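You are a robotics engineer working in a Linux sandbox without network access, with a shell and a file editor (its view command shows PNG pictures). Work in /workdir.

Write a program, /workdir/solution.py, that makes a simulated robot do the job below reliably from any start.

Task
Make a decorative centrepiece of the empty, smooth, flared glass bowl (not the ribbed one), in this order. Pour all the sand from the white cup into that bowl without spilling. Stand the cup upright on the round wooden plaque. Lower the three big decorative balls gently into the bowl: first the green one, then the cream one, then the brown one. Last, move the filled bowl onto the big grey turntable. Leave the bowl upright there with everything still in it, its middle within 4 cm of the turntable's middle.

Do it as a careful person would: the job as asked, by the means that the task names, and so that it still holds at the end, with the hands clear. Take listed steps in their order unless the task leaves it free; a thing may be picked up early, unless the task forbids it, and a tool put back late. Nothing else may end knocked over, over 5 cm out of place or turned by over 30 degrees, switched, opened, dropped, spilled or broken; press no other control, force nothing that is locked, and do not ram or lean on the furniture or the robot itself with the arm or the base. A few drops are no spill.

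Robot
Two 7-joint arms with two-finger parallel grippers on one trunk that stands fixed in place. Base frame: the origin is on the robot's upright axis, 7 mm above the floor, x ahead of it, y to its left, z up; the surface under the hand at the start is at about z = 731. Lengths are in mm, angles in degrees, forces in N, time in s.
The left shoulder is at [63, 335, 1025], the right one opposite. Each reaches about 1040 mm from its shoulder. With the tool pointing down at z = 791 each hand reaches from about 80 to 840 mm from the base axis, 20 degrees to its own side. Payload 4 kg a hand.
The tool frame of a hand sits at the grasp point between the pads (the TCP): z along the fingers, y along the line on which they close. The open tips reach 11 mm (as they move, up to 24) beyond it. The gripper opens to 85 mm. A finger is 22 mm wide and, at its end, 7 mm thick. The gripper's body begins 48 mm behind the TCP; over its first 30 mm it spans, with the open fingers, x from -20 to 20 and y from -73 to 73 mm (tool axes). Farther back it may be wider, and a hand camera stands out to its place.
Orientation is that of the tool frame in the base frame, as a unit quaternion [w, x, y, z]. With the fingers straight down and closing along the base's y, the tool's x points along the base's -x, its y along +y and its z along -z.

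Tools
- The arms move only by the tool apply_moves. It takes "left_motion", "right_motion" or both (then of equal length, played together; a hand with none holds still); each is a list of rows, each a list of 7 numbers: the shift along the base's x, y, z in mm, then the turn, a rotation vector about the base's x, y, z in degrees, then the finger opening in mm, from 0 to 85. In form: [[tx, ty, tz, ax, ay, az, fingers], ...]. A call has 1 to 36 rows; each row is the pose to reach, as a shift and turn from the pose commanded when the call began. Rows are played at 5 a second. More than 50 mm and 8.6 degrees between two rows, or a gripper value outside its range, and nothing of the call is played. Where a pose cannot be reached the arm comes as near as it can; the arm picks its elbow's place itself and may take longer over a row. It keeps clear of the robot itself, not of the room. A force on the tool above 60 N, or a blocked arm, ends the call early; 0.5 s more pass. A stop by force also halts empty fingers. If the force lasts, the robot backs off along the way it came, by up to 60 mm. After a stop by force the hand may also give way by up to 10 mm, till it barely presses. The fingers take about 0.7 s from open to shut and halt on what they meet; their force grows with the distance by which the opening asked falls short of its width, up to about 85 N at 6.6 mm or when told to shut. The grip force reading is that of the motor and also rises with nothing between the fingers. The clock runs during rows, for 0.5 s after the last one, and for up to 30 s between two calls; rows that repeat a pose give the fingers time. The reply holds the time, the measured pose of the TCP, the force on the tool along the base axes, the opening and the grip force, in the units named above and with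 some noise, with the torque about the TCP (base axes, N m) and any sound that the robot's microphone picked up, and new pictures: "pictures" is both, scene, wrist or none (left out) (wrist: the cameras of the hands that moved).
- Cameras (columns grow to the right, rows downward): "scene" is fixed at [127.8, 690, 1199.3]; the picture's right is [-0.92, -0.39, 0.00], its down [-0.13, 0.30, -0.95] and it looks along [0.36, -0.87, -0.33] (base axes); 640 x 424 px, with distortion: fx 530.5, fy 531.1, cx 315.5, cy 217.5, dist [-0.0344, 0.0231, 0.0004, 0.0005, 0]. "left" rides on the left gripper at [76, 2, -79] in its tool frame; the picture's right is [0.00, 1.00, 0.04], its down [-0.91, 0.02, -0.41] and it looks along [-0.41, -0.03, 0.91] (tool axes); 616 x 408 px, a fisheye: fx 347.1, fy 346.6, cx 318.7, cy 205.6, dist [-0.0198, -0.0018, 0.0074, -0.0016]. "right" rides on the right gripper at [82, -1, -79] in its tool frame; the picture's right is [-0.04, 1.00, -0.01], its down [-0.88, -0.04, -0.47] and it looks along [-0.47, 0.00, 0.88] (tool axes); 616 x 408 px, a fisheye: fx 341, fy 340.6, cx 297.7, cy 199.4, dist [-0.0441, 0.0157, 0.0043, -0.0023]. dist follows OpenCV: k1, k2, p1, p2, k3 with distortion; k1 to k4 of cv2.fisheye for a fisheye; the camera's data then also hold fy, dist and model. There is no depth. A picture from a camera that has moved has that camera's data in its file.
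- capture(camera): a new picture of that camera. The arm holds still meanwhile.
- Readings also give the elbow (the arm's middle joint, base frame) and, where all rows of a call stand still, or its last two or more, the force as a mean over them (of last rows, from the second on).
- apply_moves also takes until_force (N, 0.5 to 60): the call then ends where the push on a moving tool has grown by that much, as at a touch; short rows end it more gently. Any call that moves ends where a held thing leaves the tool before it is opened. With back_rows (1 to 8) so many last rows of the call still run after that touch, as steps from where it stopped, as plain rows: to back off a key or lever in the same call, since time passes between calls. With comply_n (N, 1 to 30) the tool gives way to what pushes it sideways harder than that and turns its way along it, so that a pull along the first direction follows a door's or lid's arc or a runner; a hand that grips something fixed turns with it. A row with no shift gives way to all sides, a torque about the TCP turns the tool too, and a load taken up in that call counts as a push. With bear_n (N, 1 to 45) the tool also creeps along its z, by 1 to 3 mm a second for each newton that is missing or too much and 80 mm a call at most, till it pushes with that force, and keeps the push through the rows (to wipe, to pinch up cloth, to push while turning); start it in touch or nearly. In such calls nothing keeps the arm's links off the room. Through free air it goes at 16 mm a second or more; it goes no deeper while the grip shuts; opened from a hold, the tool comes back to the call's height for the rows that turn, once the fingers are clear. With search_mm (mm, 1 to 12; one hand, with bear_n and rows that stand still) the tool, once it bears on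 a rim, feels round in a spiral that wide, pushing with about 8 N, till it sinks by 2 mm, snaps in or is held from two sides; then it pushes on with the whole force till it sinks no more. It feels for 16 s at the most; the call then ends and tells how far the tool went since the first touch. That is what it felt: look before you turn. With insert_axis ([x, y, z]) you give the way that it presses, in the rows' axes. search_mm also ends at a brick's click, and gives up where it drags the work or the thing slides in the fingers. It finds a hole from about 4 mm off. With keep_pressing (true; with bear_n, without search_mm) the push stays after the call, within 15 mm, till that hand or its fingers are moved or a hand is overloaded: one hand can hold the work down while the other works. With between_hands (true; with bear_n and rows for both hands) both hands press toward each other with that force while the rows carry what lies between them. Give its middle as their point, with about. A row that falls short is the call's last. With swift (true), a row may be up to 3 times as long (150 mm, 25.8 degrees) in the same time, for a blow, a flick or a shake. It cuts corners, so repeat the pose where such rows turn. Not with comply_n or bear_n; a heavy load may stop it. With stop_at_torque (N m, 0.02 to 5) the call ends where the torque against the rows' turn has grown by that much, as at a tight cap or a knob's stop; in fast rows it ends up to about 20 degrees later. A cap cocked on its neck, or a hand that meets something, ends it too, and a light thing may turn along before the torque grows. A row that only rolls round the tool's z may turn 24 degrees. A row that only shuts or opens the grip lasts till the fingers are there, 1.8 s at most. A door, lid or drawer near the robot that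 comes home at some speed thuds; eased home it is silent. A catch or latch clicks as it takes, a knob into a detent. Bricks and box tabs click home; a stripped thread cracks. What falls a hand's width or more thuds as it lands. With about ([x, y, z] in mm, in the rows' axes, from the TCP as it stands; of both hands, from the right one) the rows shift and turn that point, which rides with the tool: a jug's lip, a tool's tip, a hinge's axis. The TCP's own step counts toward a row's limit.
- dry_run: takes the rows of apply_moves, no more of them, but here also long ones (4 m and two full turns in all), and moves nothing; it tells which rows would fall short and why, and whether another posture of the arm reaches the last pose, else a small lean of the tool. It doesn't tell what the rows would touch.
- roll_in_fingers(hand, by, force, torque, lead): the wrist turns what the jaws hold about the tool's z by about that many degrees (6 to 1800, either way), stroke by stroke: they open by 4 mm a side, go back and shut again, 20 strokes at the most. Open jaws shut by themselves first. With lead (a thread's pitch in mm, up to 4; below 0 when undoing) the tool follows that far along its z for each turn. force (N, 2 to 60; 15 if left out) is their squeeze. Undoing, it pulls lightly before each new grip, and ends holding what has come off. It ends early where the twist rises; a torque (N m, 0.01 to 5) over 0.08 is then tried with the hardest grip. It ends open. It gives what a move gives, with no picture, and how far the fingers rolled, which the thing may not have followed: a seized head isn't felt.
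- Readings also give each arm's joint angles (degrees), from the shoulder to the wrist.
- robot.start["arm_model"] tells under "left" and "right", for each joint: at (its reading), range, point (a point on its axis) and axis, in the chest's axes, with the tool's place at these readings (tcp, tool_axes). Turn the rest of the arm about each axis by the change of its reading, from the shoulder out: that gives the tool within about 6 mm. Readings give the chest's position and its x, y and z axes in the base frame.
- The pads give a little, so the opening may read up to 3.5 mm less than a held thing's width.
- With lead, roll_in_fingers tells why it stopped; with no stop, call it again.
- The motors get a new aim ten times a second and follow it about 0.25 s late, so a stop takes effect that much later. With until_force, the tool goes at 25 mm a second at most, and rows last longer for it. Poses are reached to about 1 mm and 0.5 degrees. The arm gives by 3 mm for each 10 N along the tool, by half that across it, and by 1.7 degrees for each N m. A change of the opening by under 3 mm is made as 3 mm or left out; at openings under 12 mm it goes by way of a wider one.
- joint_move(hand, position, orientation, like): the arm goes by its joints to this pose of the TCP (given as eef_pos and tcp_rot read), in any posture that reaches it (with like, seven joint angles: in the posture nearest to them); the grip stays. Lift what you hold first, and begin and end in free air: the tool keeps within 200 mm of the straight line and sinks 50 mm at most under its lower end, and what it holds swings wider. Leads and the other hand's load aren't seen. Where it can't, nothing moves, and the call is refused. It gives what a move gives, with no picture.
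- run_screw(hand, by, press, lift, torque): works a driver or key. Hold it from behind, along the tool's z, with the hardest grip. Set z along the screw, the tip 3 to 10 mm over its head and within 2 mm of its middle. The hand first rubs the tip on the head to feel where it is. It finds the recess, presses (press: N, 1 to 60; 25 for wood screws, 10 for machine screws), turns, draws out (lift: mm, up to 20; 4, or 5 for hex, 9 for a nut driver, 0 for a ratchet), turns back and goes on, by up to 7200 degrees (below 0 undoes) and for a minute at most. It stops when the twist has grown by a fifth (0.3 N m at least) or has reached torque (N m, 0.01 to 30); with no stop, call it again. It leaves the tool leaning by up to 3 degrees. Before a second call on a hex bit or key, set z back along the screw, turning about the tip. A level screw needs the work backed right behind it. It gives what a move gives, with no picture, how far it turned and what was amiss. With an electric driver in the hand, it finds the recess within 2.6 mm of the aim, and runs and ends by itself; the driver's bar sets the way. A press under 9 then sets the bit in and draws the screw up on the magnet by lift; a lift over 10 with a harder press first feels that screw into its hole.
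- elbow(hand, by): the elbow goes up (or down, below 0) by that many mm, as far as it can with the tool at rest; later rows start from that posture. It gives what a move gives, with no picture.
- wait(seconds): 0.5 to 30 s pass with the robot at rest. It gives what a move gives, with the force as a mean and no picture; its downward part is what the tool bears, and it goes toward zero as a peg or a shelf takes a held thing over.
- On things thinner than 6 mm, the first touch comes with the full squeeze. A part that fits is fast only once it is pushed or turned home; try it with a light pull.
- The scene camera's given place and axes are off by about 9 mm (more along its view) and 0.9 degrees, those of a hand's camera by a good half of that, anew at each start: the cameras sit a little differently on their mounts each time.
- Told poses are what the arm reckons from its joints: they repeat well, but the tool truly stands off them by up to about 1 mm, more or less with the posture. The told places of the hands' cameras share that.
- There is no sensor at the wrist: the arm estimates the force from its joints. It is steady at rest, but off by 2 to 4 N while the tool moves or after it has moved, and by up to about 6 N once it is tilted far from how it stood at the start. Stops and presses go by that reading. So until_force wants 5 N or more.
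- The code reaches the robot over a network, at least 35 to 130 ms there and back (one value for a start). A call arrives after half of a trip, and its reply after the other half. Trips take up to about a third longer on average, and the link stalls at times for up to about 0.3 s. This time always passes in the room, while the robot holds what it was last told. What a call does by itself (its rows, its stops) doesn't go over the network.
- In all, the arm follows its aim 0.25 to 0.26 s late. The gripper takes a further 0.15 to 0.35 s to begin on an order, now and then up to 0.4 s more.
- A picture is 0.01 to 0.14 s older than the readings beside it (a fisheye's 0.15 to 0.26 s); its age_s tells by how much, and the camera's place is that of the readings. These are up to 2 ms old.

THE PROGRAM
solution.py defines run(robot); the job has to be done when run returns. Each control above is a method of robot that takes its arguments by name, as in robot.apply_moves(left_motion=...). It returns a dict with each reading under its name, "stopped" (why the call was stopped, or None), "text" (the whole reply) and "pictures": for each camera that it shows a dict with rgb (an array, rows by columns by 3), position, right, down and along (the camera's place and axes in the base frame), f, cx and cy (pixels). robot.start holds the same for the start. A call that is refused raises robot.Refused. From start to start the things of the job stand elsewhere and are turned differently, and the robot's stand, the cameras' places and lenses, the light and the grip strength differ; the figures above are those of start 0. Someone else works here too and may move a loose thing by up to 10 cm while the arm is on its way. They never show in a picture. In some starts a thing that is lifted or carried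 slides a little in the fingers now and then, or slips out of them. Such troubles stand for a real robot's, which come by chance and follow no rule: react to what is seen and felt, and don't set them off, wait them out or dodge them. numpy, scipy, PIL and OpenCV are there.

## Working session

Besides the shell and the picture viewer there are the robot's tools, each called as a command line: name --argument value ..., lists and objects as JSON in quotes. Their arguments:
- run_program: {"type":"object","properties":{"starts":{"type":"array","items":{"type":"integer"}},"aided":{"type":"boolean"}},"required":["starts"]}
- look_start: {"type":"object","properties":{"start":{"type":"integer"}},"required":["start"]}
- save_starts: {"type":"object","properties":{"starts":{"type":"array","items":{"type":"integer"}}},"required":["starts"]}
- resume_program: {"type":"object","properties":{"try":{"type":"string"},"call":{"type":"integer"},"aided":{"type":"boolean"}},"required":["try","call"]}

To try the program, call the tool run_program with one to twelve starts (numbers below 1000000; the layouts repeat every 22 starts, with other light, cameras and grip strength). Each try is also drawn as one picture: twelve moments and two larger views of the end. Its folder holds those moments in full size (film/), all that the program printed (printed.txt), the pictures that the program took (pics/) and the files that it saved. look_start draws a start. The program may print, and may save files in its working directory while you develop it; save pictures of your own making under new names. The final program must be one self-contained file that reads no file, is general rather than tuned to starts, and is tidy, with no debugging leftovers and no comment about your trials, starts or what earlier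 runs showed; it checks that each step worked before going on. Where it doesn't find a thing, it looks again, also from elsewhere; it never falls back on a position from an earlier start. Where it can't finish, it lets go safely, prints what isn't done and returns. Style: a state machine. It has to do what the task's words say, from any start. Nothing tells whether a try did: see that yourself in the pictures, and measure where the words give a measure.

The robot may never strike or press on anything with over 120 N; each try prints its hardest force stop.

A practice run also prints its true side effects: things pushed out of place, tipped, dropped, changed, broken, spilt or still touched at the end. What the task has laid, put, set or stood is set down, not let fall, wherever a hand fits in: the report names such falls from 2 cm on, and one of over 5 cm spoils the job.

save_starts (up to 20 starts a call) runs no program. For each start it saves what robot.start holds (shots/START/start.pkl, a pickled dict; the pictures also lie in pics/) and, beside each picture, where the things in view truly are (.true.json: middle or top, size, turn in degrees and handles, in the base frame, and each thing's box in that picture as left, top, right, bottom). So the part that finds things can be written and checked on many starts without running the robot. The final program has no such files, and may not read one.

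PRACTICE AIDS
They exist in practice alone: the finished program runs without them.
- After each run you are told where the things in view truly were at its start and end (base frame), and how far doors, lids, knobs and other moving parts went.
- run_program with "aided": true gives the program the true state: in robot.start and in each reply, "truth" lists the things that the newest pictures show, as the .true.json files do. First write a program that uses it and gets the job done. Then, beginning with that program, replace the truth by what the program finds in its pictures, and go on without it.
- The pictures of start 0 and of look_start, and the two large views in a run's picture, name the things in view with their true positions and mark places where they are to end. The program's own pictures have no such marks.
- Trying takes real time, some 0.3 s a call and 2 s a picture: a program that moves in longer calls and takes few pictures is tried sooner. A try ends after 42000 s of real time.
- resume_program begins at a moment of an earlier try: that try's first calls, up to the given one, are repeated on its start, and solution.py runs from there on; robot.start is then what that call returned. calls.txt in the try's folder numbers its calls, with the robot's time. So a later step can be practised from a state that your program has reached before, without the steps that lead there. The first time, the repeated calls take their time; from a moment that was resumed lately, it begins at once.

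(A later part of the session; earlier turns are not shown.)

```bash
cd /workdir; ls; ls dev runs; cat dev/build.sh; cat runs/008_start0/log.txt | head -80
```

```text
dev
pics
runs
shots
solution.py
start0
v
dev:
build.sh
cam0.py
dbg.py
e1.py
e2.py
e3.py
e4.py
kin0.py
m_job.py
m_motion.py
m_things.py
m_view.py
mont.py
off.py
t1.py
t2.py
t3.py
truth.py

runs:
003_start0
004_start0
005_start0
006_start0
007_start0
007_start1
007_start13
007_start15
007_start17
007_start2
007_start20
007_start21
007_start3
007_start4
007_start8
007_start9
008_start0
#!/bin/bash
# usage: build.sh [final] ; concatenates the modules into solution.py (with dev logging unless final)
cd /workdir/dev
if [ "$1" = final ]; then cat m_motion.py m_view.py m_things.py m_job.py > ../solution.py
else cat m_motion.py m_view.py m_things.py m_job.py dbg.py $1 > ../solution.py; fi
python3 -c "exec(open('/workdir/solution.py').read())" && wc -l ../solution.py
[0 0s] STATE survey
[28 66s]    find green ball v [0, 1, 2, 3, 4, 5, 6, 7, 8] 0.75@0 0.52@13 0.33@21 [499.5  84.7 762.7] r 33.0 err [ 0.5 -0.3 -1.3]
[28 66s]    find brown ball v [0, 1, 2, 3, 4, 5, 6, 7, 8] 0.84@0 0.84@0 0.56@22 [ 438.2 -166.9  763.5] r 32.7 err [ 0.2  0.1 -0.5]
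[28 66s]    find ribbed bowl v [0, 1, 2, 3, 4, 5, 6, 7, 8] 0.63@0 0.28@935 0.27@202 0.20@21 [696.  291.2 815.1] r 103.9 
[28 66s]    find flared bowl v [0, 1, 2, 3, 4, 5, 6, 7, 8] 0.61@0 0.25@706 0.23@717 0.17@606 [702.8  85.2 822.5] r 86.4 err [ 0.8  0.2 -0.5]
[28 66s]    find turntable v [0, 1, 2, 3, 4, 5, 6, 7, 8] 0.60@0 0.36@21 0.32@15 0.29@247 [ 699.1 -237.3  753.9] r 115.3 err [ 0.1  0.7 -3.1]
[28 66s]    find wooden plaque v [0, 1, 2, 3, 4, 5, 6, 7, 8] 0.74@0 0.58@9 [ 469.  -308.9  734.9] r 59.2 err [ 1.   1.1 -2.1]
[28 66s]    find white cup v [0, 1, 2, 3, 4, 5, 6, 7, 8] 0.58@0 [355.4 109.7 813.8] r 34.9 err [-0.6 -0.3 -0.2]
[28 66s]    find cream ball v [0, 1, 2, 3, 4, 5, 6, 7, 8] 0.46@0 0.24@508 [397.   -9.4 763.2] r 33.0 err [ 0.  -0.4 -0.8]
[28 66s]   table 729.9 {'left': array([-0.4, -4.4,  9. , -0.1,  0.1, -0.1]), 'right': array([-1.5, -1.1,  2.4,  0.2, -0.2, -0.2])} [('spray can', array([820. , 175. , 953.3]), ''), ('spray can', array([315. , 120. , 953.3]), ''), ('ribbed bowl', array([696. , 291.2, 815.1]), '')]
[28 66s] STATE grip_cup
[29 85s] PRINT GRIP_CUP: there is no clear way to grip the cup
[29 85s] STATE recover
[37 101s]    find white cup v [9, 10] 0.79@0 0.77@3 0.35@16 [355.3 110.7 816.6] r 35.1 err [-0.7  0.7  2.6]
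[43 112s]    find flared bowl v [11, 12] 0.68@0 0.34@227 0.27@225 0.21@255 [702.4  84.6 822.9] r 86.4 err [ 0.4 -0.4 -0.1]
[43 112s] STATE grip_cup
[44 114s] PRINT GRIP_CUP: there is no clear way to grip the cup
[44 114s] STATE recover
[52 130s]    find white cup v [13, 14] 0.79@0 0.70@7 0.33@13 [355.2 110.7 816.5] r 35.1 err [-0.8  0.7  2.5]
[58 141s]    find flared bowl v [15, 16] 0.68@0 0.36@230 0.28@222 0.17@255 [702.4  84.6 823. ] r 86.5 err [ 0.4 -0.4  0. ]
[58 141s] STATE grip_cup
[59 143s] PRINT GRIP_CUP: there is no clear way to grip the cup
[59 143s] STATE recover
[67 160s]    find white cup v [17, 18] 0.79@0 0.73@5 0.31@15 [355.1 110.9 817.2] r 35.1 err [-0.9  0.9  3.2]
[73 170s]    find flared bowl v [19, 20] 0.69@0 0.30@225 0.18@255 [702.4  84.7 823. ] r 86.4 err [ 0.4 -0.3  0. ]
[73 170s] STATE grip_cup
[74 172s] PRINT GRIP_CUP: there is no clear way to grip the cup
[74 172s] STATE recover
[82 189s]    find white cup v [21, 22] 0.79@0 0.67@7 0.30@12 [355.2 110.8 816.6] r 35.1 err [-0.8  0.8  2.6]
[88 200s]    find flared bowl v [23, 24] 0.68@0 0.31@227 0.21@255 [702.3  84.8 822.9] r 86.4 err [ 0.3 -0.2 -0.1]
[88 200s] STATE grip_cup
[89 202s] PRINT GRIP_CUP: there is no clear way to grip the cup
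[89 202s] STATE give_up
[91 208s] PRINT Not done: pour the sand into the bowl; stand the cup on the plaque; lower the green ball into the bowl; lower the cream ball into the bowl; lower the brown ball into the bowl; move the bowl onto the turntable
[91 208s] real 208 cpu 25
```

```bash
cd /workdir; cat dev/m_motion.py
```

```text
"""Make a centrepiece: pour the sand into the flared bowl, stand the cup on the plaque, lower the
green, cream and brown balls into the bowl, and move the bowl onto the turntable.

The hand cameras calibrate themselves in a survey, and every thing is found by fitting its round
outline. The left arm does the work; the right one watches what a held cup hides. Each motion is
rehearsed on a model of the arm first. The job runs as a state machine (see Job).
"""
import itertools
from collections import Counter, namedtuple
from enum import Enum, auto

import cv2
import numpy as np
from scipy.optimize import least_squares
from scipy.spatial.distance import cdist
from scipy.spatial.transform import Rotation

HANDS = ("left", "right")
UP = np.array([0.0, 0.0, 1.0])
OPEN = 85.0


class Trouble(Exception):
    """A step did not work as planned."""


# ---------------------------------------------------------------- geometry

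def norm(v):
    return np.linalg.norm(v, axis=-1)


def unit(v):
    return v / np.maximum(norm(v), 1e-9)[..., None]


def turn(axis, degrees):
    """Rotation matrix for a turn about a unit axis."""
    return cv2.Rodrigues(np.radians(degrees) * np.asarray(axis, float))[0]


def rotvec(rot):
    """Rotation vector of a rotation matrix, in degrees."""
    return Rotation.from_matrix(rot).as_rotvec(degrees=True)


def heading(degrees):
    """Level unit vector(s) at an azimuth."""
    a = np.radians(degrees)
    return np.stack([np.cos(a), np.sin(a), np.zeros_like(a)], -1)


def azimuth(v):
    return np.degrees(np.arctan2(v[..., 1], v[..., 0]))


def wrap(degrees):
    return (degrees + 180.0) % 360.0 - 180.0


def at_height(p, z):
    return np.array([p[0], p[1], z], float)


def tool_axes(az, lean, roll=0.0):
    """Fingers leaning from straight down toward azimuth az; at roll 0 the camera is on that side."""
    return turn(UP, az) @ turn([0, 1, 0], -lean) @ np.diag([1.0, -1.0, -1.0]) @ turn(UP, roll)


def resample(poses, step, angle):
    """Rows along a chain of poses that start and end softly, at most step mm and angle degrees apart."""
    turns = [rotvec(b[1] @ a[1].T) for a, b in zip(poses, poses[1:])]
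    spans = [max(norm(b[0] - a[0]) / step, norm(w) / angle, 1e-6) for a, b, w in zip(poses, poses[1:], turns)]
    marks = np.r_[0.0, np.cumsum(spans)]
    count = 1
    while True:
        pace = np.minimum(1.0, np.minimum(np.arange(1, count + 1), np.arange(count, 0, -1)) / 3.0)
        if pace.sum() >= marks[-1]:
            break
        count += 1
    rows = []
    for s in np.cumsum(pace) * marks[-1] / pace.sum():
        i = min(np.searchsorted(marks, s) - 1, len(spans) - 1)
        u = (s - marks[i]) / spans[i]
        rows.append((poses[i][0] + u * (poses[i + 1][0] - poses[i][0]), turn(turns[i], u) @ poses[i][1]))
    return rows


# ---------------------------------------------------------------- arms

def tip_reach(opening):
    """How far the finger tips stand beyond the TCP."""
    return 24.0 - 13.0 * (opening / OPEN) ** 2.5


def hand_spheres(opening):
    """The hand as spheres (x, y, z, radius) in the tool frame."""
    half, tip = opening / 2, tip_reach(opening)
    side = [(x, half + 3.5, tip - 4, 4.5) for x in (-7, 0, 7)] + [(x, half + 6, tip - 16, 7) for x in (-5, 5)]
    side += [(0, half + 11, tip - 33, 13), (0, half + 16, tip - 55, 18), (0, 25 + 0.6 * half, -70, 22),
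             (55, 25, -155, 27)]
    middle = [(0, 0, -88, 40), (0, 0, -130, 46), (85, 0, -92, 30), (55, 0, -112, 20), (-48, 0, -122, 27)]
    return np.vstack([side, np.array(side) * [1, -1, 1, 1], middle])


def carried(spheres, pose):
    """Spheres of the tool frame in the base frame."""
    return np.c_[pose[0] + spheres[:, :3] @ pose[1].T, spheres[:, 3]]


def shifted(pose, up=0.0, back=0.0):
    """The pose raised, and drawn back along the fingers."""
    return pose[0] + up * UP - back * pose[1][:, 2], pose[1]


class Kinematics:
    """Joint model of one arm; angles in degrees."""

    def __init__(self, start, hand):
        model = start["arm_model"][hand]
        origin, axes = np.array(start["chest position"]), np.array(start["chest axes"])
        self.zero = np.array(model["at"])
        self.low, self.high = np.array(model["range"]).T
        self.points = np.array(model["point"]) @ axes + origin
        self.axes = unit(np.array(model["axis"]) @ axes)
        self.tcp = np.array(model["tcp"]) @ axes + origin
        self.tool = (np.array(model["tool_axes"]) @ axes).T
        self.shoulder = at_height(self.points[0], self.points[1][2])

    def forward(self, q):
        """TCP, tool axes, and the points and axes of the joints."""
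        rot, shift, points, axes = np.eye(3), np.zeros(3), [], []
        for point, axis, angle in zip(self.points, self.axes, q - self.zero):
            points.append(rot @ point + shift)
            axes.append(rot @ axis)
            rot = rot @ turn(axis, angle)
            shift = points[-1] - rot @ point
        return rot @ self.tcp + shift, rot @ self.tool, np.array(points), np.array(axes)

    def track(self, q, pose, free=np.ones(7), rounds=6):
        """Least joint change from q that reaches the pose, and by how many mm it still misses."""
        for _ in range(rounds):
            tcp, rot, points, axes = self.forward(q)
            error = np.r_[pose[0] - tcp, 300 * np.radians(rotvec(pose[1] @ rot.T))]
            if norm(error) < 0.3:
                break
            jac = np.vstack([np.cross(axes, tcp - points).T, 300 * axes.T]) * free
            change = np.degrees(jac.T @ np.linalg.solve(jac @ jac.T + 30 * np.eye(6), error))
            q = np.clip(q + change / max(1.0, np.abs(change).max() / 25), self.low, self.high)
        return q, norm(error)

    def outward(self, p):
        """Azimuth of the arm's own upright plane when the TCP is at p."""
        return azimuth(np.asarray(p)[:2] - self.shoulder[:2])

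    def spheres(self, q, tool):
        """The arm's links and the given spheres of its tool frame, in the base frame."""
        tcp, rot, points, _ = self.forward(q)
        chain = points[1], points[3], points[5], points[6]
        links = np.vstack([np.linspace(a, b, 7)[:-1] for a, b in zip(chain, chain[1:])])
        radii = np.repeat([62, 52, 60, 48], [8, 4, 1, 5])
        return np.vstack([np.c_[links, radii], carried(tool, (tcp, rot))])

    def margin(self, q):
        return np.minimum(q - self.low, self.high - q).min()

    def wrist(self, pose):
        return pose[0] - norm(self.tcp - self.points[5]) * pose[1][:, 2]

    def spans(self, pose):
        """Whether the arm is long enough for a pose."""
        length = norm(self.points[3] - self.points[1]) + norm(self.points[5] - self.points[3])
        return norm(self.wrist(pose) - self.shoulder) < length - 6

    def posture(self, pose, bends=(60, -60)):
        """Elbow-up joint angles for a pose with the most room to the joints' ends, or None."""
        best = None
        for bend in bends if self.spans(pose) else ():
            q = np.array([self.outward(self.wrist(pose)) * self.axes[0][2], 35, 0, 95, 0, bend, 0.0])
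            x = self.forward(q)[1].T @ pose[1][:, 0]
            q[6] = np.clip(azimuth(x) * (self.axes[6] @ self.tool[:, 2]), -150, 150)
            q, miss = self.track(q, pose, free=np.array([1, 1, 0, 1, 1, 1, 1.0]), rounds=25)
            q, miss = self.track(q, pose) if miss < 40 else (q, miss)
            room = min(self.margin(q), 40) - 0.1 * abs(q[4])
            if miss < 1 and self.margin(q) > 4 and (best is None or room > best[0]):
                best = room, q
        return None if best is None else best[1]


class Arm:
    """One arm, moved by absolute poses (position, tool axes)."""

    def __init__(self, link, hand):
        self.link, self.hand = link, hand
        self.kin = Kinematics(link.robot.start, hand)
        self.fingers = OPEN

    def read(self, name):
        return np.array(self.link.readings[f"{self.hand}_{name}"], float)

    @property
    def pose(self):
        return self.read("eef_pos"), Rotation.from_quat(np.roll(self.read("tcp_rot"), -1)).as_matrix()

    @property
    def joints(self):
        return self.read("joint angles")

    def planar(self, p, lean, roll=0.0):
        """The pose at p with the fingers leaning outward in the arm's own plane."""
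        return np.array(p, float), tool_axes(self.kin.outward(p), lean, roll)

    def aimed(self, eye, target, roll):
        """A pose with the camera at eye, looking past the fingers at the target."""
        rot = self.planar(eye, 15, roll)[1]
        swing = Rotation.align_vectors([unit(target - eye)], [rot @ unit(np.array([-0.33, 0, 0.94]))])[0]
        rot = swing.as_matrix() @ rot
        return eye - rot @ [79, 0, -79], rot

    def rows(self, poses):
        p, rot = self.pose
        return [[*map(float, q - p), *map(float, rotvec(r @ rot.T)), self.fingers] for q, r in poses]

    def move(self, *poses, step=45.0, angle=7.5, touch=None):
        """Go through the poses in straight lines. With touch (N), stop at that push and return True."""
        options = {"until_force": touch} if touch else {}
        rest = list(poses)
        while rest:
            path = resample([self.pose, *rest], step, angle)
            count = 22 if len(path) > 36 or (len(path) > 24 and angle > 4.5) else len(path)
            rest = path[count:]
            if rest:
                path = resample([self.pose, *path[:count]], step, angle)
            stopped = self.link.call("apply_moves", **{f"{self.hand}_motion": self.rows(path)}, **options)["stopped"]
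            if stopped and touch and "as was asked" in stopped:
                return True
            self.check_arrival(path[-1], stopped)
        return False

    def check_arrival(self, pose, stopped):
        if stopped:
            raise Trouble(stopped)
        if norm(self.pose[0] - pose[0]) > 10 or norm(rotvec(self.pose[1] @ pose[1].T)) > 5:
            raise Trouble(f"the {self.hand} hand fell short of its pose")

    def set_fingers(self, opening):
        self.fingers = float(np.clip(opening, 0, OPEN))
        self.link.call("apply_moves", **{f"{self.hand}_motion": [[0] * 6 + [self.fingers]] * 4})

    def squeezes(self):
        """Whether something keeps the fingers from the opening that they were told."""
        return self.read("opening") > self.fingers + 1.2 and self.read("gripper_force") > 5

    def jump(self, pose, q):
        """Go by the joints through free air to a pose, in the posture q."""
        quat = np.roll(Rotation.from_matrix(pose[1]).as_quat(), 1)
        reply = self.link.call("joint_move", hand=self.hand, position=pose[0].tolist(),
                               orientation=quat.tolist(), like=q.tolist())
        self.check_arrival(pose, reply["stopped"])


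class Link:
    """The robot's calls, with the newest readings kept."""

    def __init__(self, robot):
        self.robot = robot
        self.readings = dict(robot.start)

    def call(self, name, **arguments):
        try:
            reply = getattr(self.robot, name)(**arguments)
        except self.robot.Refused as refusal:
            raise Trouble(f"{name} was refused: {refusal}") from refusal
        self.readings.update(reply)
        return reply
```

```bash
cd /workdir; cat dev/m_view.py dev/m_things.py
```

```text
# ---------------------------------------------------------------- pictures

Tone = namedtuple("Tone", "light red yellow")  # logarithmic, against the white of the table


def sample(image, uv):
    """Values of an image at pixel positions of any shape; 0 outside."""
    flat = uv.reshape(-1, 2).astype(np.float32)
    grid = np.pad(flat, ((0, -len(flat) % 256), (0, 0))).reshape(-1, 256, 2)
    values = cv2.remap(image, grid, None, cv2.INTER_LINEAR)
    return values.reshape(-1, *image.shape[2:])[:len(flat)].reshape(uv.shape[:-1] + image.shape[2:])


def blur(image, sigma):
    return cv2.GaussianBlur(image, (0, 0), sigma)


def ramp(x, low, high):
    return np.clip((x - low) / (high - low), 0, 1)


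def circle(centres, radius, normals, count):
    """Points round circles with the given centres and unit normals."""
    a = unit(np.cross(normals, [0.6, 0.8, 0.013]))
    b = np.cross(normals, a)
    angles = np.linspace(0, 2 * np.pi, count, endpoint=False)[:, None]
    return centres[..., None, :] + radius * (a[..., None, :] * np.cos(angles) + b[..., None, :] * np.sin(angles))


def sphere_outline(centres, radius, eye, count):
    sight = centres - eye
    sine = np.minimum(radius / norm(sight), 0.98)[..., None]
    return circle(centres - radius * sine * unit(sight), (radius * np.sqrt(1 - sine ** 2))[..., None], unit(sight), count)


class View:
    """A picture of a hand camera. The mount holds that camera's error: shift (mm) and turn (degrees)."""

    def __init__(self, picture, hand, mount, tool_pose, opening):
        self.hand, self.mount = hand, mount
        self.rgb = np.ascontiguousarray(picture["rgb"], np.uint8)
        self.told_eye = np.array(picture["position"], float)
        self.told_axes = Rotation.from_matrix(np.array([picture[k] for k in ("right", "down", "along")]).T).as_matrix()
        self.focal = np.array([picture["f"], picture.get("fy", picture["f"])], np.float32)
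        self.middle = np.array([picture["cx"], picture["cy"]], np.float32)
        self.dist = np.array(picture["dist"], np.float32)

        soft = blur(self.rgb.astype(np.float32), 1.0)
        self.clear = np.ones(soft.shape[:2], np.float32)
        self.hide_fingers(tool_pose, opening)
        seen = soft[self.clear > 0]
        level = seen.mean(1)
        white = np.median(seen[level >= np.median(level)], axis=0)
        self.soft = soft / white
        logs = np.log((blur(soft, 1.0) + 4) / (white + 4))
        self.tones = np.dstack([logs.mean(2), logs[..., 0] - logs[..., 1], logs[..., 1] - logs[..., 2]])
        gy, gx = np.gradient(self.soft, axis=(0, 1))
        self.tensor = np.dstack([(gx * gx - gy * gy).mean(2), (2 * gx * gy).mean(2), (gx * gx + gy * gy).mean(2)])
        self.grain = max(float(np.sqrt(np.percentile(self.tensor[..., 2][soft.min(2) < 245], 30))), 0.0015)
        self.cache = {}

    def hide(self, points, border=5):
        """Leave out the part of the picture that these points span."""
        ahead = unit(points - self.eye) @ self.axes[:, 2] > 0.2
        if ahead.sum() >= 3:
            hull = cv2.convexHull(np.round(self.project(points[ahead])).astype(np.int32))
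            cv2.fillConvexPoly(self.clear, hull, 0)
            cv2.polylines(self.clear, [hull], True, 0, 2 * border)

    def hide_fingers(self, tool_pose, opening):
        half, tip = opening / 2, tip_reach(opening)
        pad = [(x, half + y, tip + z) for x in (-11, 11) for y, z in ((0, 0), (8, 0), (16, -22), (22, -42), (0, -42))]
        links = [(x, y, z) for x in (-20, 20) for y, z in
                 ((half, tip - 40), (half + 32, tip - 42), (75, -62), (20, -62), (half, -62))]
        for part in (pad, links):
            for side in (-1, 1):
                self.hide(tool_pose[0] + (np.array(part) * [1, side, 1]) @ tool_pose[1].T, border=9)

    @property
    def eye(self):
        return self.told_eye + self.told_axes @ self.mount[:3]

    @property
    def axes(self):
        return self.told_axes @ turn(self.mount[3:], 1.0)

    def project(self, points):
        local = ((points - self.eye) @ self.axes).astype(np.float32)
        across = np.hypot(local[..., 0], local[..., 1]) + 1e-6
        angle = np.arctan2(across, local[..., 2])
        square, k = np.minimum(angle * angle, 1.5), self.dist
        bent = angle * (1 + square * (k[0] + square * (k[1] + square * (k[2] + square * k[3]))))
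        return local[..., :2] * (bent / across)[..., None] * self.focal + self.middle

    def sight_lines(self, uv):
        """Unit rays in the camera's own axes."""
        flat = (uv - self.middle) / self.focal
        bent, k = norm(flat) + 1e-9, self.dist
        angle = bent
        for _ in range(8):
            square = np.minimum(angle * angle, 1.5)
            angle = bent / (1 + square * (k[0] + square * (k[1] + square * (k[2] + square * k[3]))))
        return np.c_[flat * (np.sin(angle) / bent)[:, None], np.cos(angle)].astype(float)

    def edge_field(self, sigma):
        """Direction of the edges within about sigma pixels, as a double-angle vector up to 1 long."""
        sigma = 1.5 ** round(np.log(max(sigma, 0.7)) / np.log(1.5))
        if sigma not in self.cache:
            tensor = blur(self.tensor, sigma)
            self.cache[sigma] = tensor[..., :2] / (tensor[..., 2:] + 2 * self.grain ** 2)
        return self.cache[sigma]

    def tone(self, uv):
        return Tone(*np.moveaxis(sample(self.tones, uv), -1, 0))


def match_features(views):
    """Rays to the same spot from two views each: (view indices, rays in the cameras' own axes)."""
    sift = cv2.SIFT_create(900, contrastThreshold=0.012, enable_precise_upscale=True)
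    features = []
    for view in views:
        mask = cv2.erode(view.clear.astype(np.uint8), np.ones((15, 15), np.uint8))
        points, codes = sift.detectAndCompute(cv2.cvtColor(view.rgb, cv2.COLOR_RGB2GRAY), mask)
        features.append((view.sight_lines(cv2.KeyPoint_convert(points)), np.sqrt(codes)) if len(points) > 8 else None)
    pairs, rays = [], []
    for i, first in enumerate(features):
        for j, second in enumerate(features[:i]):
            if first is None or second is None or norm(views[i].eye - views[j].eye) < 40:
                continue
            for best, rival in cv2.BFMatcher().knnMatch(first[1], second[1], k=2):
                if best.distance < 0.85 * rival.distance:
                    pairs.append((i, j))
                    rays.append((first[0][best.queryIdx], second[0][best.trainIdx]))
    return np.array(pairs, int).reshape(-1, 2), np.array(rays).reshape(-1, 2, 3)


def calibrate(views, mounts):
    """Find how the cameras truly sit, so that rays to the same spots meet. Returns those spots."""
    pairs, rays = match_features(views)

    def meet():
        eyes, axes = np.array([v.eye for v in views])[pairs], np.array([v.axes for v in views])[pairs]
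        a, b = np.einsum("nkij,nkj->kni", axes, rays)
        base, cross = eyes[:, 1] - eyes[:, 0], np.cross(a, b)
        depths = [np.sum(np.cross(base, r) * cross, 1) / (norm(cross) ** 2 + 1e-9) for r in (b, a)]
        pixels = 345 * np.sum(base * cross, 1) / np.hypot(norm(np.cross(base, a)), norm(np.cross(base, b)))
        return pixels, np.minimum(*depths), eyes[:, 0] + depths[0][:, None] * a

    def residuals(x):
        mounts["left"][:], mounts["right"][:] = x[:6], x[6:]
        pixels = meet()[0] / 0.5
        return np.r_[np.sign(pixels) * np.sqrt(np.log1p(pixels ** 2)), x / np.tile([6, 6, 11, 0.45, 0.45, 0.45], 2)]

    x = np.zeros(12)
    for limit in (14.0, 4.0, 1.5):
        pixels, depth, _ = meet()
        good = (np.abs(pixels) < limit) & (depth > 120) & (depth < 2500)
        pairs, rays = pairs[good], rays[good]
        x = least_squares(residuals, x, x_scale=np.tile([8, 8, 8, 1, 1, 1], 2), max_nfev=40).x
        residuals(x)
    return meet()[2]


# ---------------------------------------------------------------- things

# Each colour test takes the tones inside and outside an outline and gives 0 to 1.

def green(t, _):
    return ramp(t.yellow, 0.1, 0.22) * ramp(t.red, 0.04, -0.03)


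def brown(t, _):
    return ramp(t.red, 0.14, 0.24) * ramp(t.yellow, 0.05, 0.15)


def cream(t, outside):
    pale = ramp(t.yellow, 0.28, 0.2) * ramp(np.abs(t.red - 0.02), 0.14, 0.08) * ramp(t.light - outside.light, -0.6, -0.3)
    warmer = ramp(t.yellow - outside.yellow, -0.005, 0.035) * ramp(t.light - outside.light + 3 * t.yellow, -0.3, -0.1)
    return pale * np.maximum(warmer, 0.5 * ramp(outside.yellow - t.yellow, 0.08, 0.15))


def wood(t, _):
    return ramp(t.yellow + t.red, 0.07, 0.16) * ramp(t.red, 0.27, 0.2) * ramp(t.red, -0.04, 0.0)


def sand(t, _):
    return ramp(t.yellow, 0.07, 0.16) * ramp(t.light, -0.25, -0.5) * ramp(np.abs(t.red - 0.11), 0.17, 0.12)


def grey(t, _):
    return ramp(np.hypot(t.red, t.yellow), 0.18, 0.1) * ramp(t.light, -1.0, -0.7)


def black(t, _):
    return ramp(t.light, -0.45, -0.75) * ramp(np.hypot(t.red, t.yellow), 0.22, 0.12)


Find = namedtuple("Find", "score centre radius")


class Thing:
    """A round thing, known by a level circle (its rim or top edge) or, for a ball, by its sphere.

    Nominal sizes are in mm; height is that of the circle or the ball's middle over what it stands on.
    """

    def __init__(self, name, radius, height, colour=None, ball=False, colour_depth=0.0, dark_line=False):
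        self.name, self.colour, self.ball, self.dark_line = name, colour, ball, dark_line
        self.nominal_radius, self.nominal_height = radius, height
        self.radius, self.height, self.colour_depth = radius, height, colour_depth
        self.centre = None

    @property
    def scale(self):
        return self.radius / self.nominal_radius

    def rescale(self, scale):
        self.radius, self.height = scale * self.nominal_radius, scale * self.nominal_height

    def outline(self, view, centres, radius, count, axis=UP):
        """Pixels of the outline for each candidate centre."""
        if self.ball:
            return view.project(sphere_outline(centres, radius, view.eye, count))
        return view.project(circle(centres, radius, axis, count))

    def evidence(self, views, centres, radius, slack, axis=UP):
        """For each candidate centre, a score up to 1 from outline edges (within slack mm) and colour."""
        edges, colours = np.zeros((2, len(centres))), np.zeros((2, len(centres)))
        for view in views:
            uv = self.outline(view, centres, radius, 28 if len(centres) > 500 else 72, axis)
            along = unit(np.roll(uv, -1, 1) - np.roll(uv, 1, 1))
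            field = sample(view.edge_field(slack * view.focal[0] / norm(centres - view.eye).min()), uv)
            agree = field[..., 0] * (along[..., 1] ** 2 - along[..., 0] ** 2) - field[..., 1] * 2 * along.prod(-1)
            clear = sample(view.clear, uv)
            edges += (agree * clear).mean(1), clear.mean(1)
            if self.colour:
                sight = unit(view.eye - centres)
                drift = self.colour_depth * radius * norm(sight[:, :2]) / np.maximum(sight[:, 2], 0.1)
                inner = centres + unit(sight * [1, 1, 0]) * np.minimum(drift, 0.55 * radius)[:, None]
                inside = self.outline(view, inner, (0.3 if self.colour_depth else 0.7) * radius, 12, axis)
                outside = self.outline(view, centres, 1.25 * radius, 12, axis)
                clear = sample(view.clear, inside) * ramp(drift, 1.1 * radius, 0.7 * radius)[:, None]
                colours += (self.colour(view.tone(inside), view.tone(outside)) * clear).mean(1), clear.mean(1)
        doubt = 0.1 * len(views)
        score = np.maximum(edges[0], 0) / np.maximum(edges[1] + doubt, 0.55)
        if self.colour:
            score *= 0.1 + 0.9 * (colours[0] + 0.05) / (colours[1] + 0.1)
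        return score

    def edge_points(self, view, shape, reach, axis=UP):
        """Picture edges within reach mm of the outline: (pixels, their normals, weights)."""
        uv = self.outline(view, shape[:3], shape[3], 90, axis).astype(float)
        along = unit(np.roll(uv, -1, 0) - np.roll(uv, 1, 0))
        normal = along[:, ::-1] * [1, -1]
        reach = max(2.0, reach * view.focal[0] / norm(shape[:3] - view.eye))
        offsets = np.arange(-np.ceil(reach) - 3, np.ceil(reach) + 3.1, 0.5)
        grid = uv[:, None] + normal[:, None] * offsets[:, None]
        profile = np.mean([sample(view.soft, grid + k * along[:, None]) for k in (-1.5, 0, 1.5)], axis=0)
        if self.dark_line:
            level = profile.mean(2)
            strength = np.maximum(level[:, :-10] + level[:, 10:] - 2 * level[:, 5:-5], 0) / 5
            offsets = offsets[5:-5]
        else:
            strength = np.sqrt((np.gradient(profile, 0.5, axis=1) ** 2).mean(2))[:, 5:-5]
            offsets = offsets[5:-5]
        inner = strength[:, 1:-1]
        peaks = (inner > strength[:, :-2]) & (inner >= strength[:, 2:])
        merit = peaks * np.sqrt(inner) * np.exp(-(offsets[1:-1] / reach) ** 2)
        i, k = np.arange(len(uv)), merit.argmax(1) + 1
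        left, top, right = strength[i, k - 1], strength[i, k], strength[i, k + 1]
        offset = offsets[k] + np.clip(0.25 * (right - left) / np.maximum(2 * top - left - right, 1e-9), -0.5, 0.5)
        weight = ramp(top / view.grain, 1.5, 4.0) * (merit.max(1) > 0) * (sample(view.clear, grid).min(1) > 0.99)
        return uv + normal * offset[:, None], normal, weight

    def misfit(self, view, shape, points, axis=UP):
        """Robust distances of edge points from the outline."""
        uv, normal, weight = points
        pixels = np.sum((self.outline(view, shape[:3], shape[3], len(uv), axis) - uv) * normal, 1)
        pixels /= np.hypot(0.6, 0.5 * view.focal[0] / norm(shape[:3] - view.eye))
        return weight * np.sign(pixels) * np.sqrt(np.log1p(pixels ** 2))

    def fit(self, views, centre, radius, free=(0.05, 0.05), reaches=(6, 3, 2)):
        """Centre and radius that fit the edges best; free tells by how many mm height and radius may give."""
        first = np.r_[centre, radius]
        shape, give = first, np.r_[30, 30, free]
        for reach in reaches:
            points = [(v, self.edge_points(v, shape, reach)) for v in views]
            points = [(v, p) for v, p in points if p[2].any()]

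            def residuals(x):
                return np.concatenate([(x - first) / give] + [self.misfit(v, x, p) for v, p in points])

            shape = descend(residuals, shape, np.full(4, 0.05))
        return shape[:3], shape[3]

    def find(self, views, area, heights, free=(0.05, 0.05), taken=()):
        """Likely places in an area (x from, x to, y from, y to), the best first."""
        pitch = 8.0 if area[3] - area[2] > 500 else 4.0
        grid = np.stack(np.meshgrid(np.arange(*area[:2], pitch), np.arange(*area[2:], pitch), heights), -1)
        grid = grid.reshape(-1, 3)
        score = self.evidence(views, grid, self.radius, 0.3 * pitch)
        for other in taken:
            score[norm(grid[:, :2] - other.centre[:2]) < other.radius] = -1
        finds = []
        while len(finds) < 4 and not any(score.max() < 0.4 * f.score for f in finds):
            guess = grid[score.argmax()]
            score[norm(grid - guess) < 2 * pitch + 6] = -1
            centre, radius = self.fit(views, guess, self.radius, free)
            plausible = abs(radius / self.radius - 1) < 0.15
            finds.append(Find(plausible * self.evidence(views, centre[None], radius, 0.8)[0], centre, radius))
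        return sorted(finds, key=lambda f: -f.score)

    def fit_held(self, view, centre, axis):
        """Score, centre and axis of the thing in the hand, sought near where it should be."""
        steps = np.arange(-24, 25, 3.0)
        grid = centre + np.stack(np.meshgrid(steps, steps, steps), -1).reshape(-1, 3)
        score = self.evidence([view], grid, self.radius, 1.2, axis) * (1 - norm(grid - centre) / 150)

        def parts(x):
            return np.r_[x[:3], self.radius], turn([x[3], x[4], 0], 1.0) @ axis

        x = np.r_[grid[score.argmax()], 0, 0]
        for reach in (5, 3, 2, 1.5):
            points = self.edge_points(view, parts(x)[0], reach, parts(x)[1])

            def residuals(y):
                return np.r_[(y[:3] - centre) / 8, y[3:] / 4, self.misfit(view, parts(y)[0], points, parts(y)[1])]

            x = descend(residuals, x, np.full(5, 0.05))
        return self.evidence([view], x[None, :3], self.radius, 0.8, parts(x)[1])[0], x[:3], parts(x)[1]

    def distance(self, points):
        """Distance of points from the thing, taken as a sphere or an upright cylinder."""
        if self.ball:
            return norm(points - self.centre) - self.radius
        gaps = np.stack([norm(points[..., :2] - self.centre[:2]) - self.radius - 1,
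                         points[..., 2] - self.centre[2] - 2], -1)
        return norm(np.maximum(gaps, 0)) + np.minimum(gaps.max(-1), 0)


def descend(residuals, x, steps, rounds=5):
    """Gauss-Newton steps with numerical slopes."""
    for _ in range(rounds):
        now = residuals(x)
        slopes = np.array([(residuals(x + step) - now) / step.sum() for step in np.diag(steps)]).T
        change = np.linalg.lstsq(slopes, -now, rcond=None)[0]
        while np.sum(residuals(x + change) ** 2) > now @ now and np.abs(change / steps).max() > 0.3:
            change /= 2
        x = x + change
        if np.abs(change / steps).max() < 0.6:
            break
    return x


def around(p, reach):
    return p[0] - reach, p[0] + reach + 1, p[1] - reach, p[1] + reach + 1


def find_cans(views, area, table, scale):
    """Tall spray cans, known by a black shoulder and head in all views."""
    grid = np.stack(np.meshgrid(np.arange(*area[:2], 5.0), np.arange(*area[2:], 5.0), [table]), -1).reshape(-1, 3)
    head = scale * np.r_[circle(175 * UP, 22, UP, 8), [190 * UP, 205 * UP, 215 * UP]]
    dark, seen = 0.0, 1.0
    for view in views:
        uv = view.project(grid[:, None] + head)
        clear = sample(view.clear, uv)
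        dark, seen = dark + (black(view.tone(uv), None) * clear).mean(1), seen + clear.mean(1)
    score, cans = dark / seen, []
    while score.max() > 0.5:
        can = Thing("spray can", 36, 222)
        can.rescale(scale)
        can.centre = grid[score.argmax()] + can.height * UP
        score[norm(grid[:, :2] - can.centre[:2]) < 70] = 0
        cans.append(can)
    return cans


def bowl_wall(bowl):
    """The inner wall's profile: radii, and heights in the base frame."""
    rise = np.linspace(0, 1, 46)
    radii = np.interp(rise, [0, 0.28, 0.55, 0.79, 1], [32, 44, 55, 68, 85.5]) * bowl.scale
    return radii, bowl.centre[2] - (1 - rise) * bowl.height


def wall_distance(bowl, points):
    radii, heights = bowl_wall(bowl)
    across = norm(points[..., :2] - bowl.centre[:2])[..., None]
    distance = np.hypot(across - radii, points[..., 2:] - heights).min(-1)
    outside = (points[..., 2] < heights[-1]) & (across[..., 0] > np.interp(points[..., 2], heights, radii))
    return np.where(outside & (across[..., 0] < radii[-1]), -distance, distance)


def resting_place(bowl, radius, others, direction):
    """The lowest place for a ball on that side of the bowl, against the wall and the other balls."""
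    radii, heights = bowl_wall(bowl)
    offsets = np.arange(10, 0.75 * bowl.radius)
    places = bowl.centre + offsets[:, None] * heading(direction)
    room = radius ** 2 - (radii - offsets[:, None]) ** 2
    places[:, 2] = np.where(room > 0, heights + np.sqrt(np.abs(room)), heights[0]).max(1)
    for other in others:
        room = (radius + other.radius) ** 2 - norm(places[:, :2] - other.centre[:2]) ** 2
        places[:, 2] = np.maximum(places[:, 2], np.where(room > 0, other.centre[2] + np.sqrt(np.abs(room)), 0))
    return places[places[:, 2].argmin()]
```

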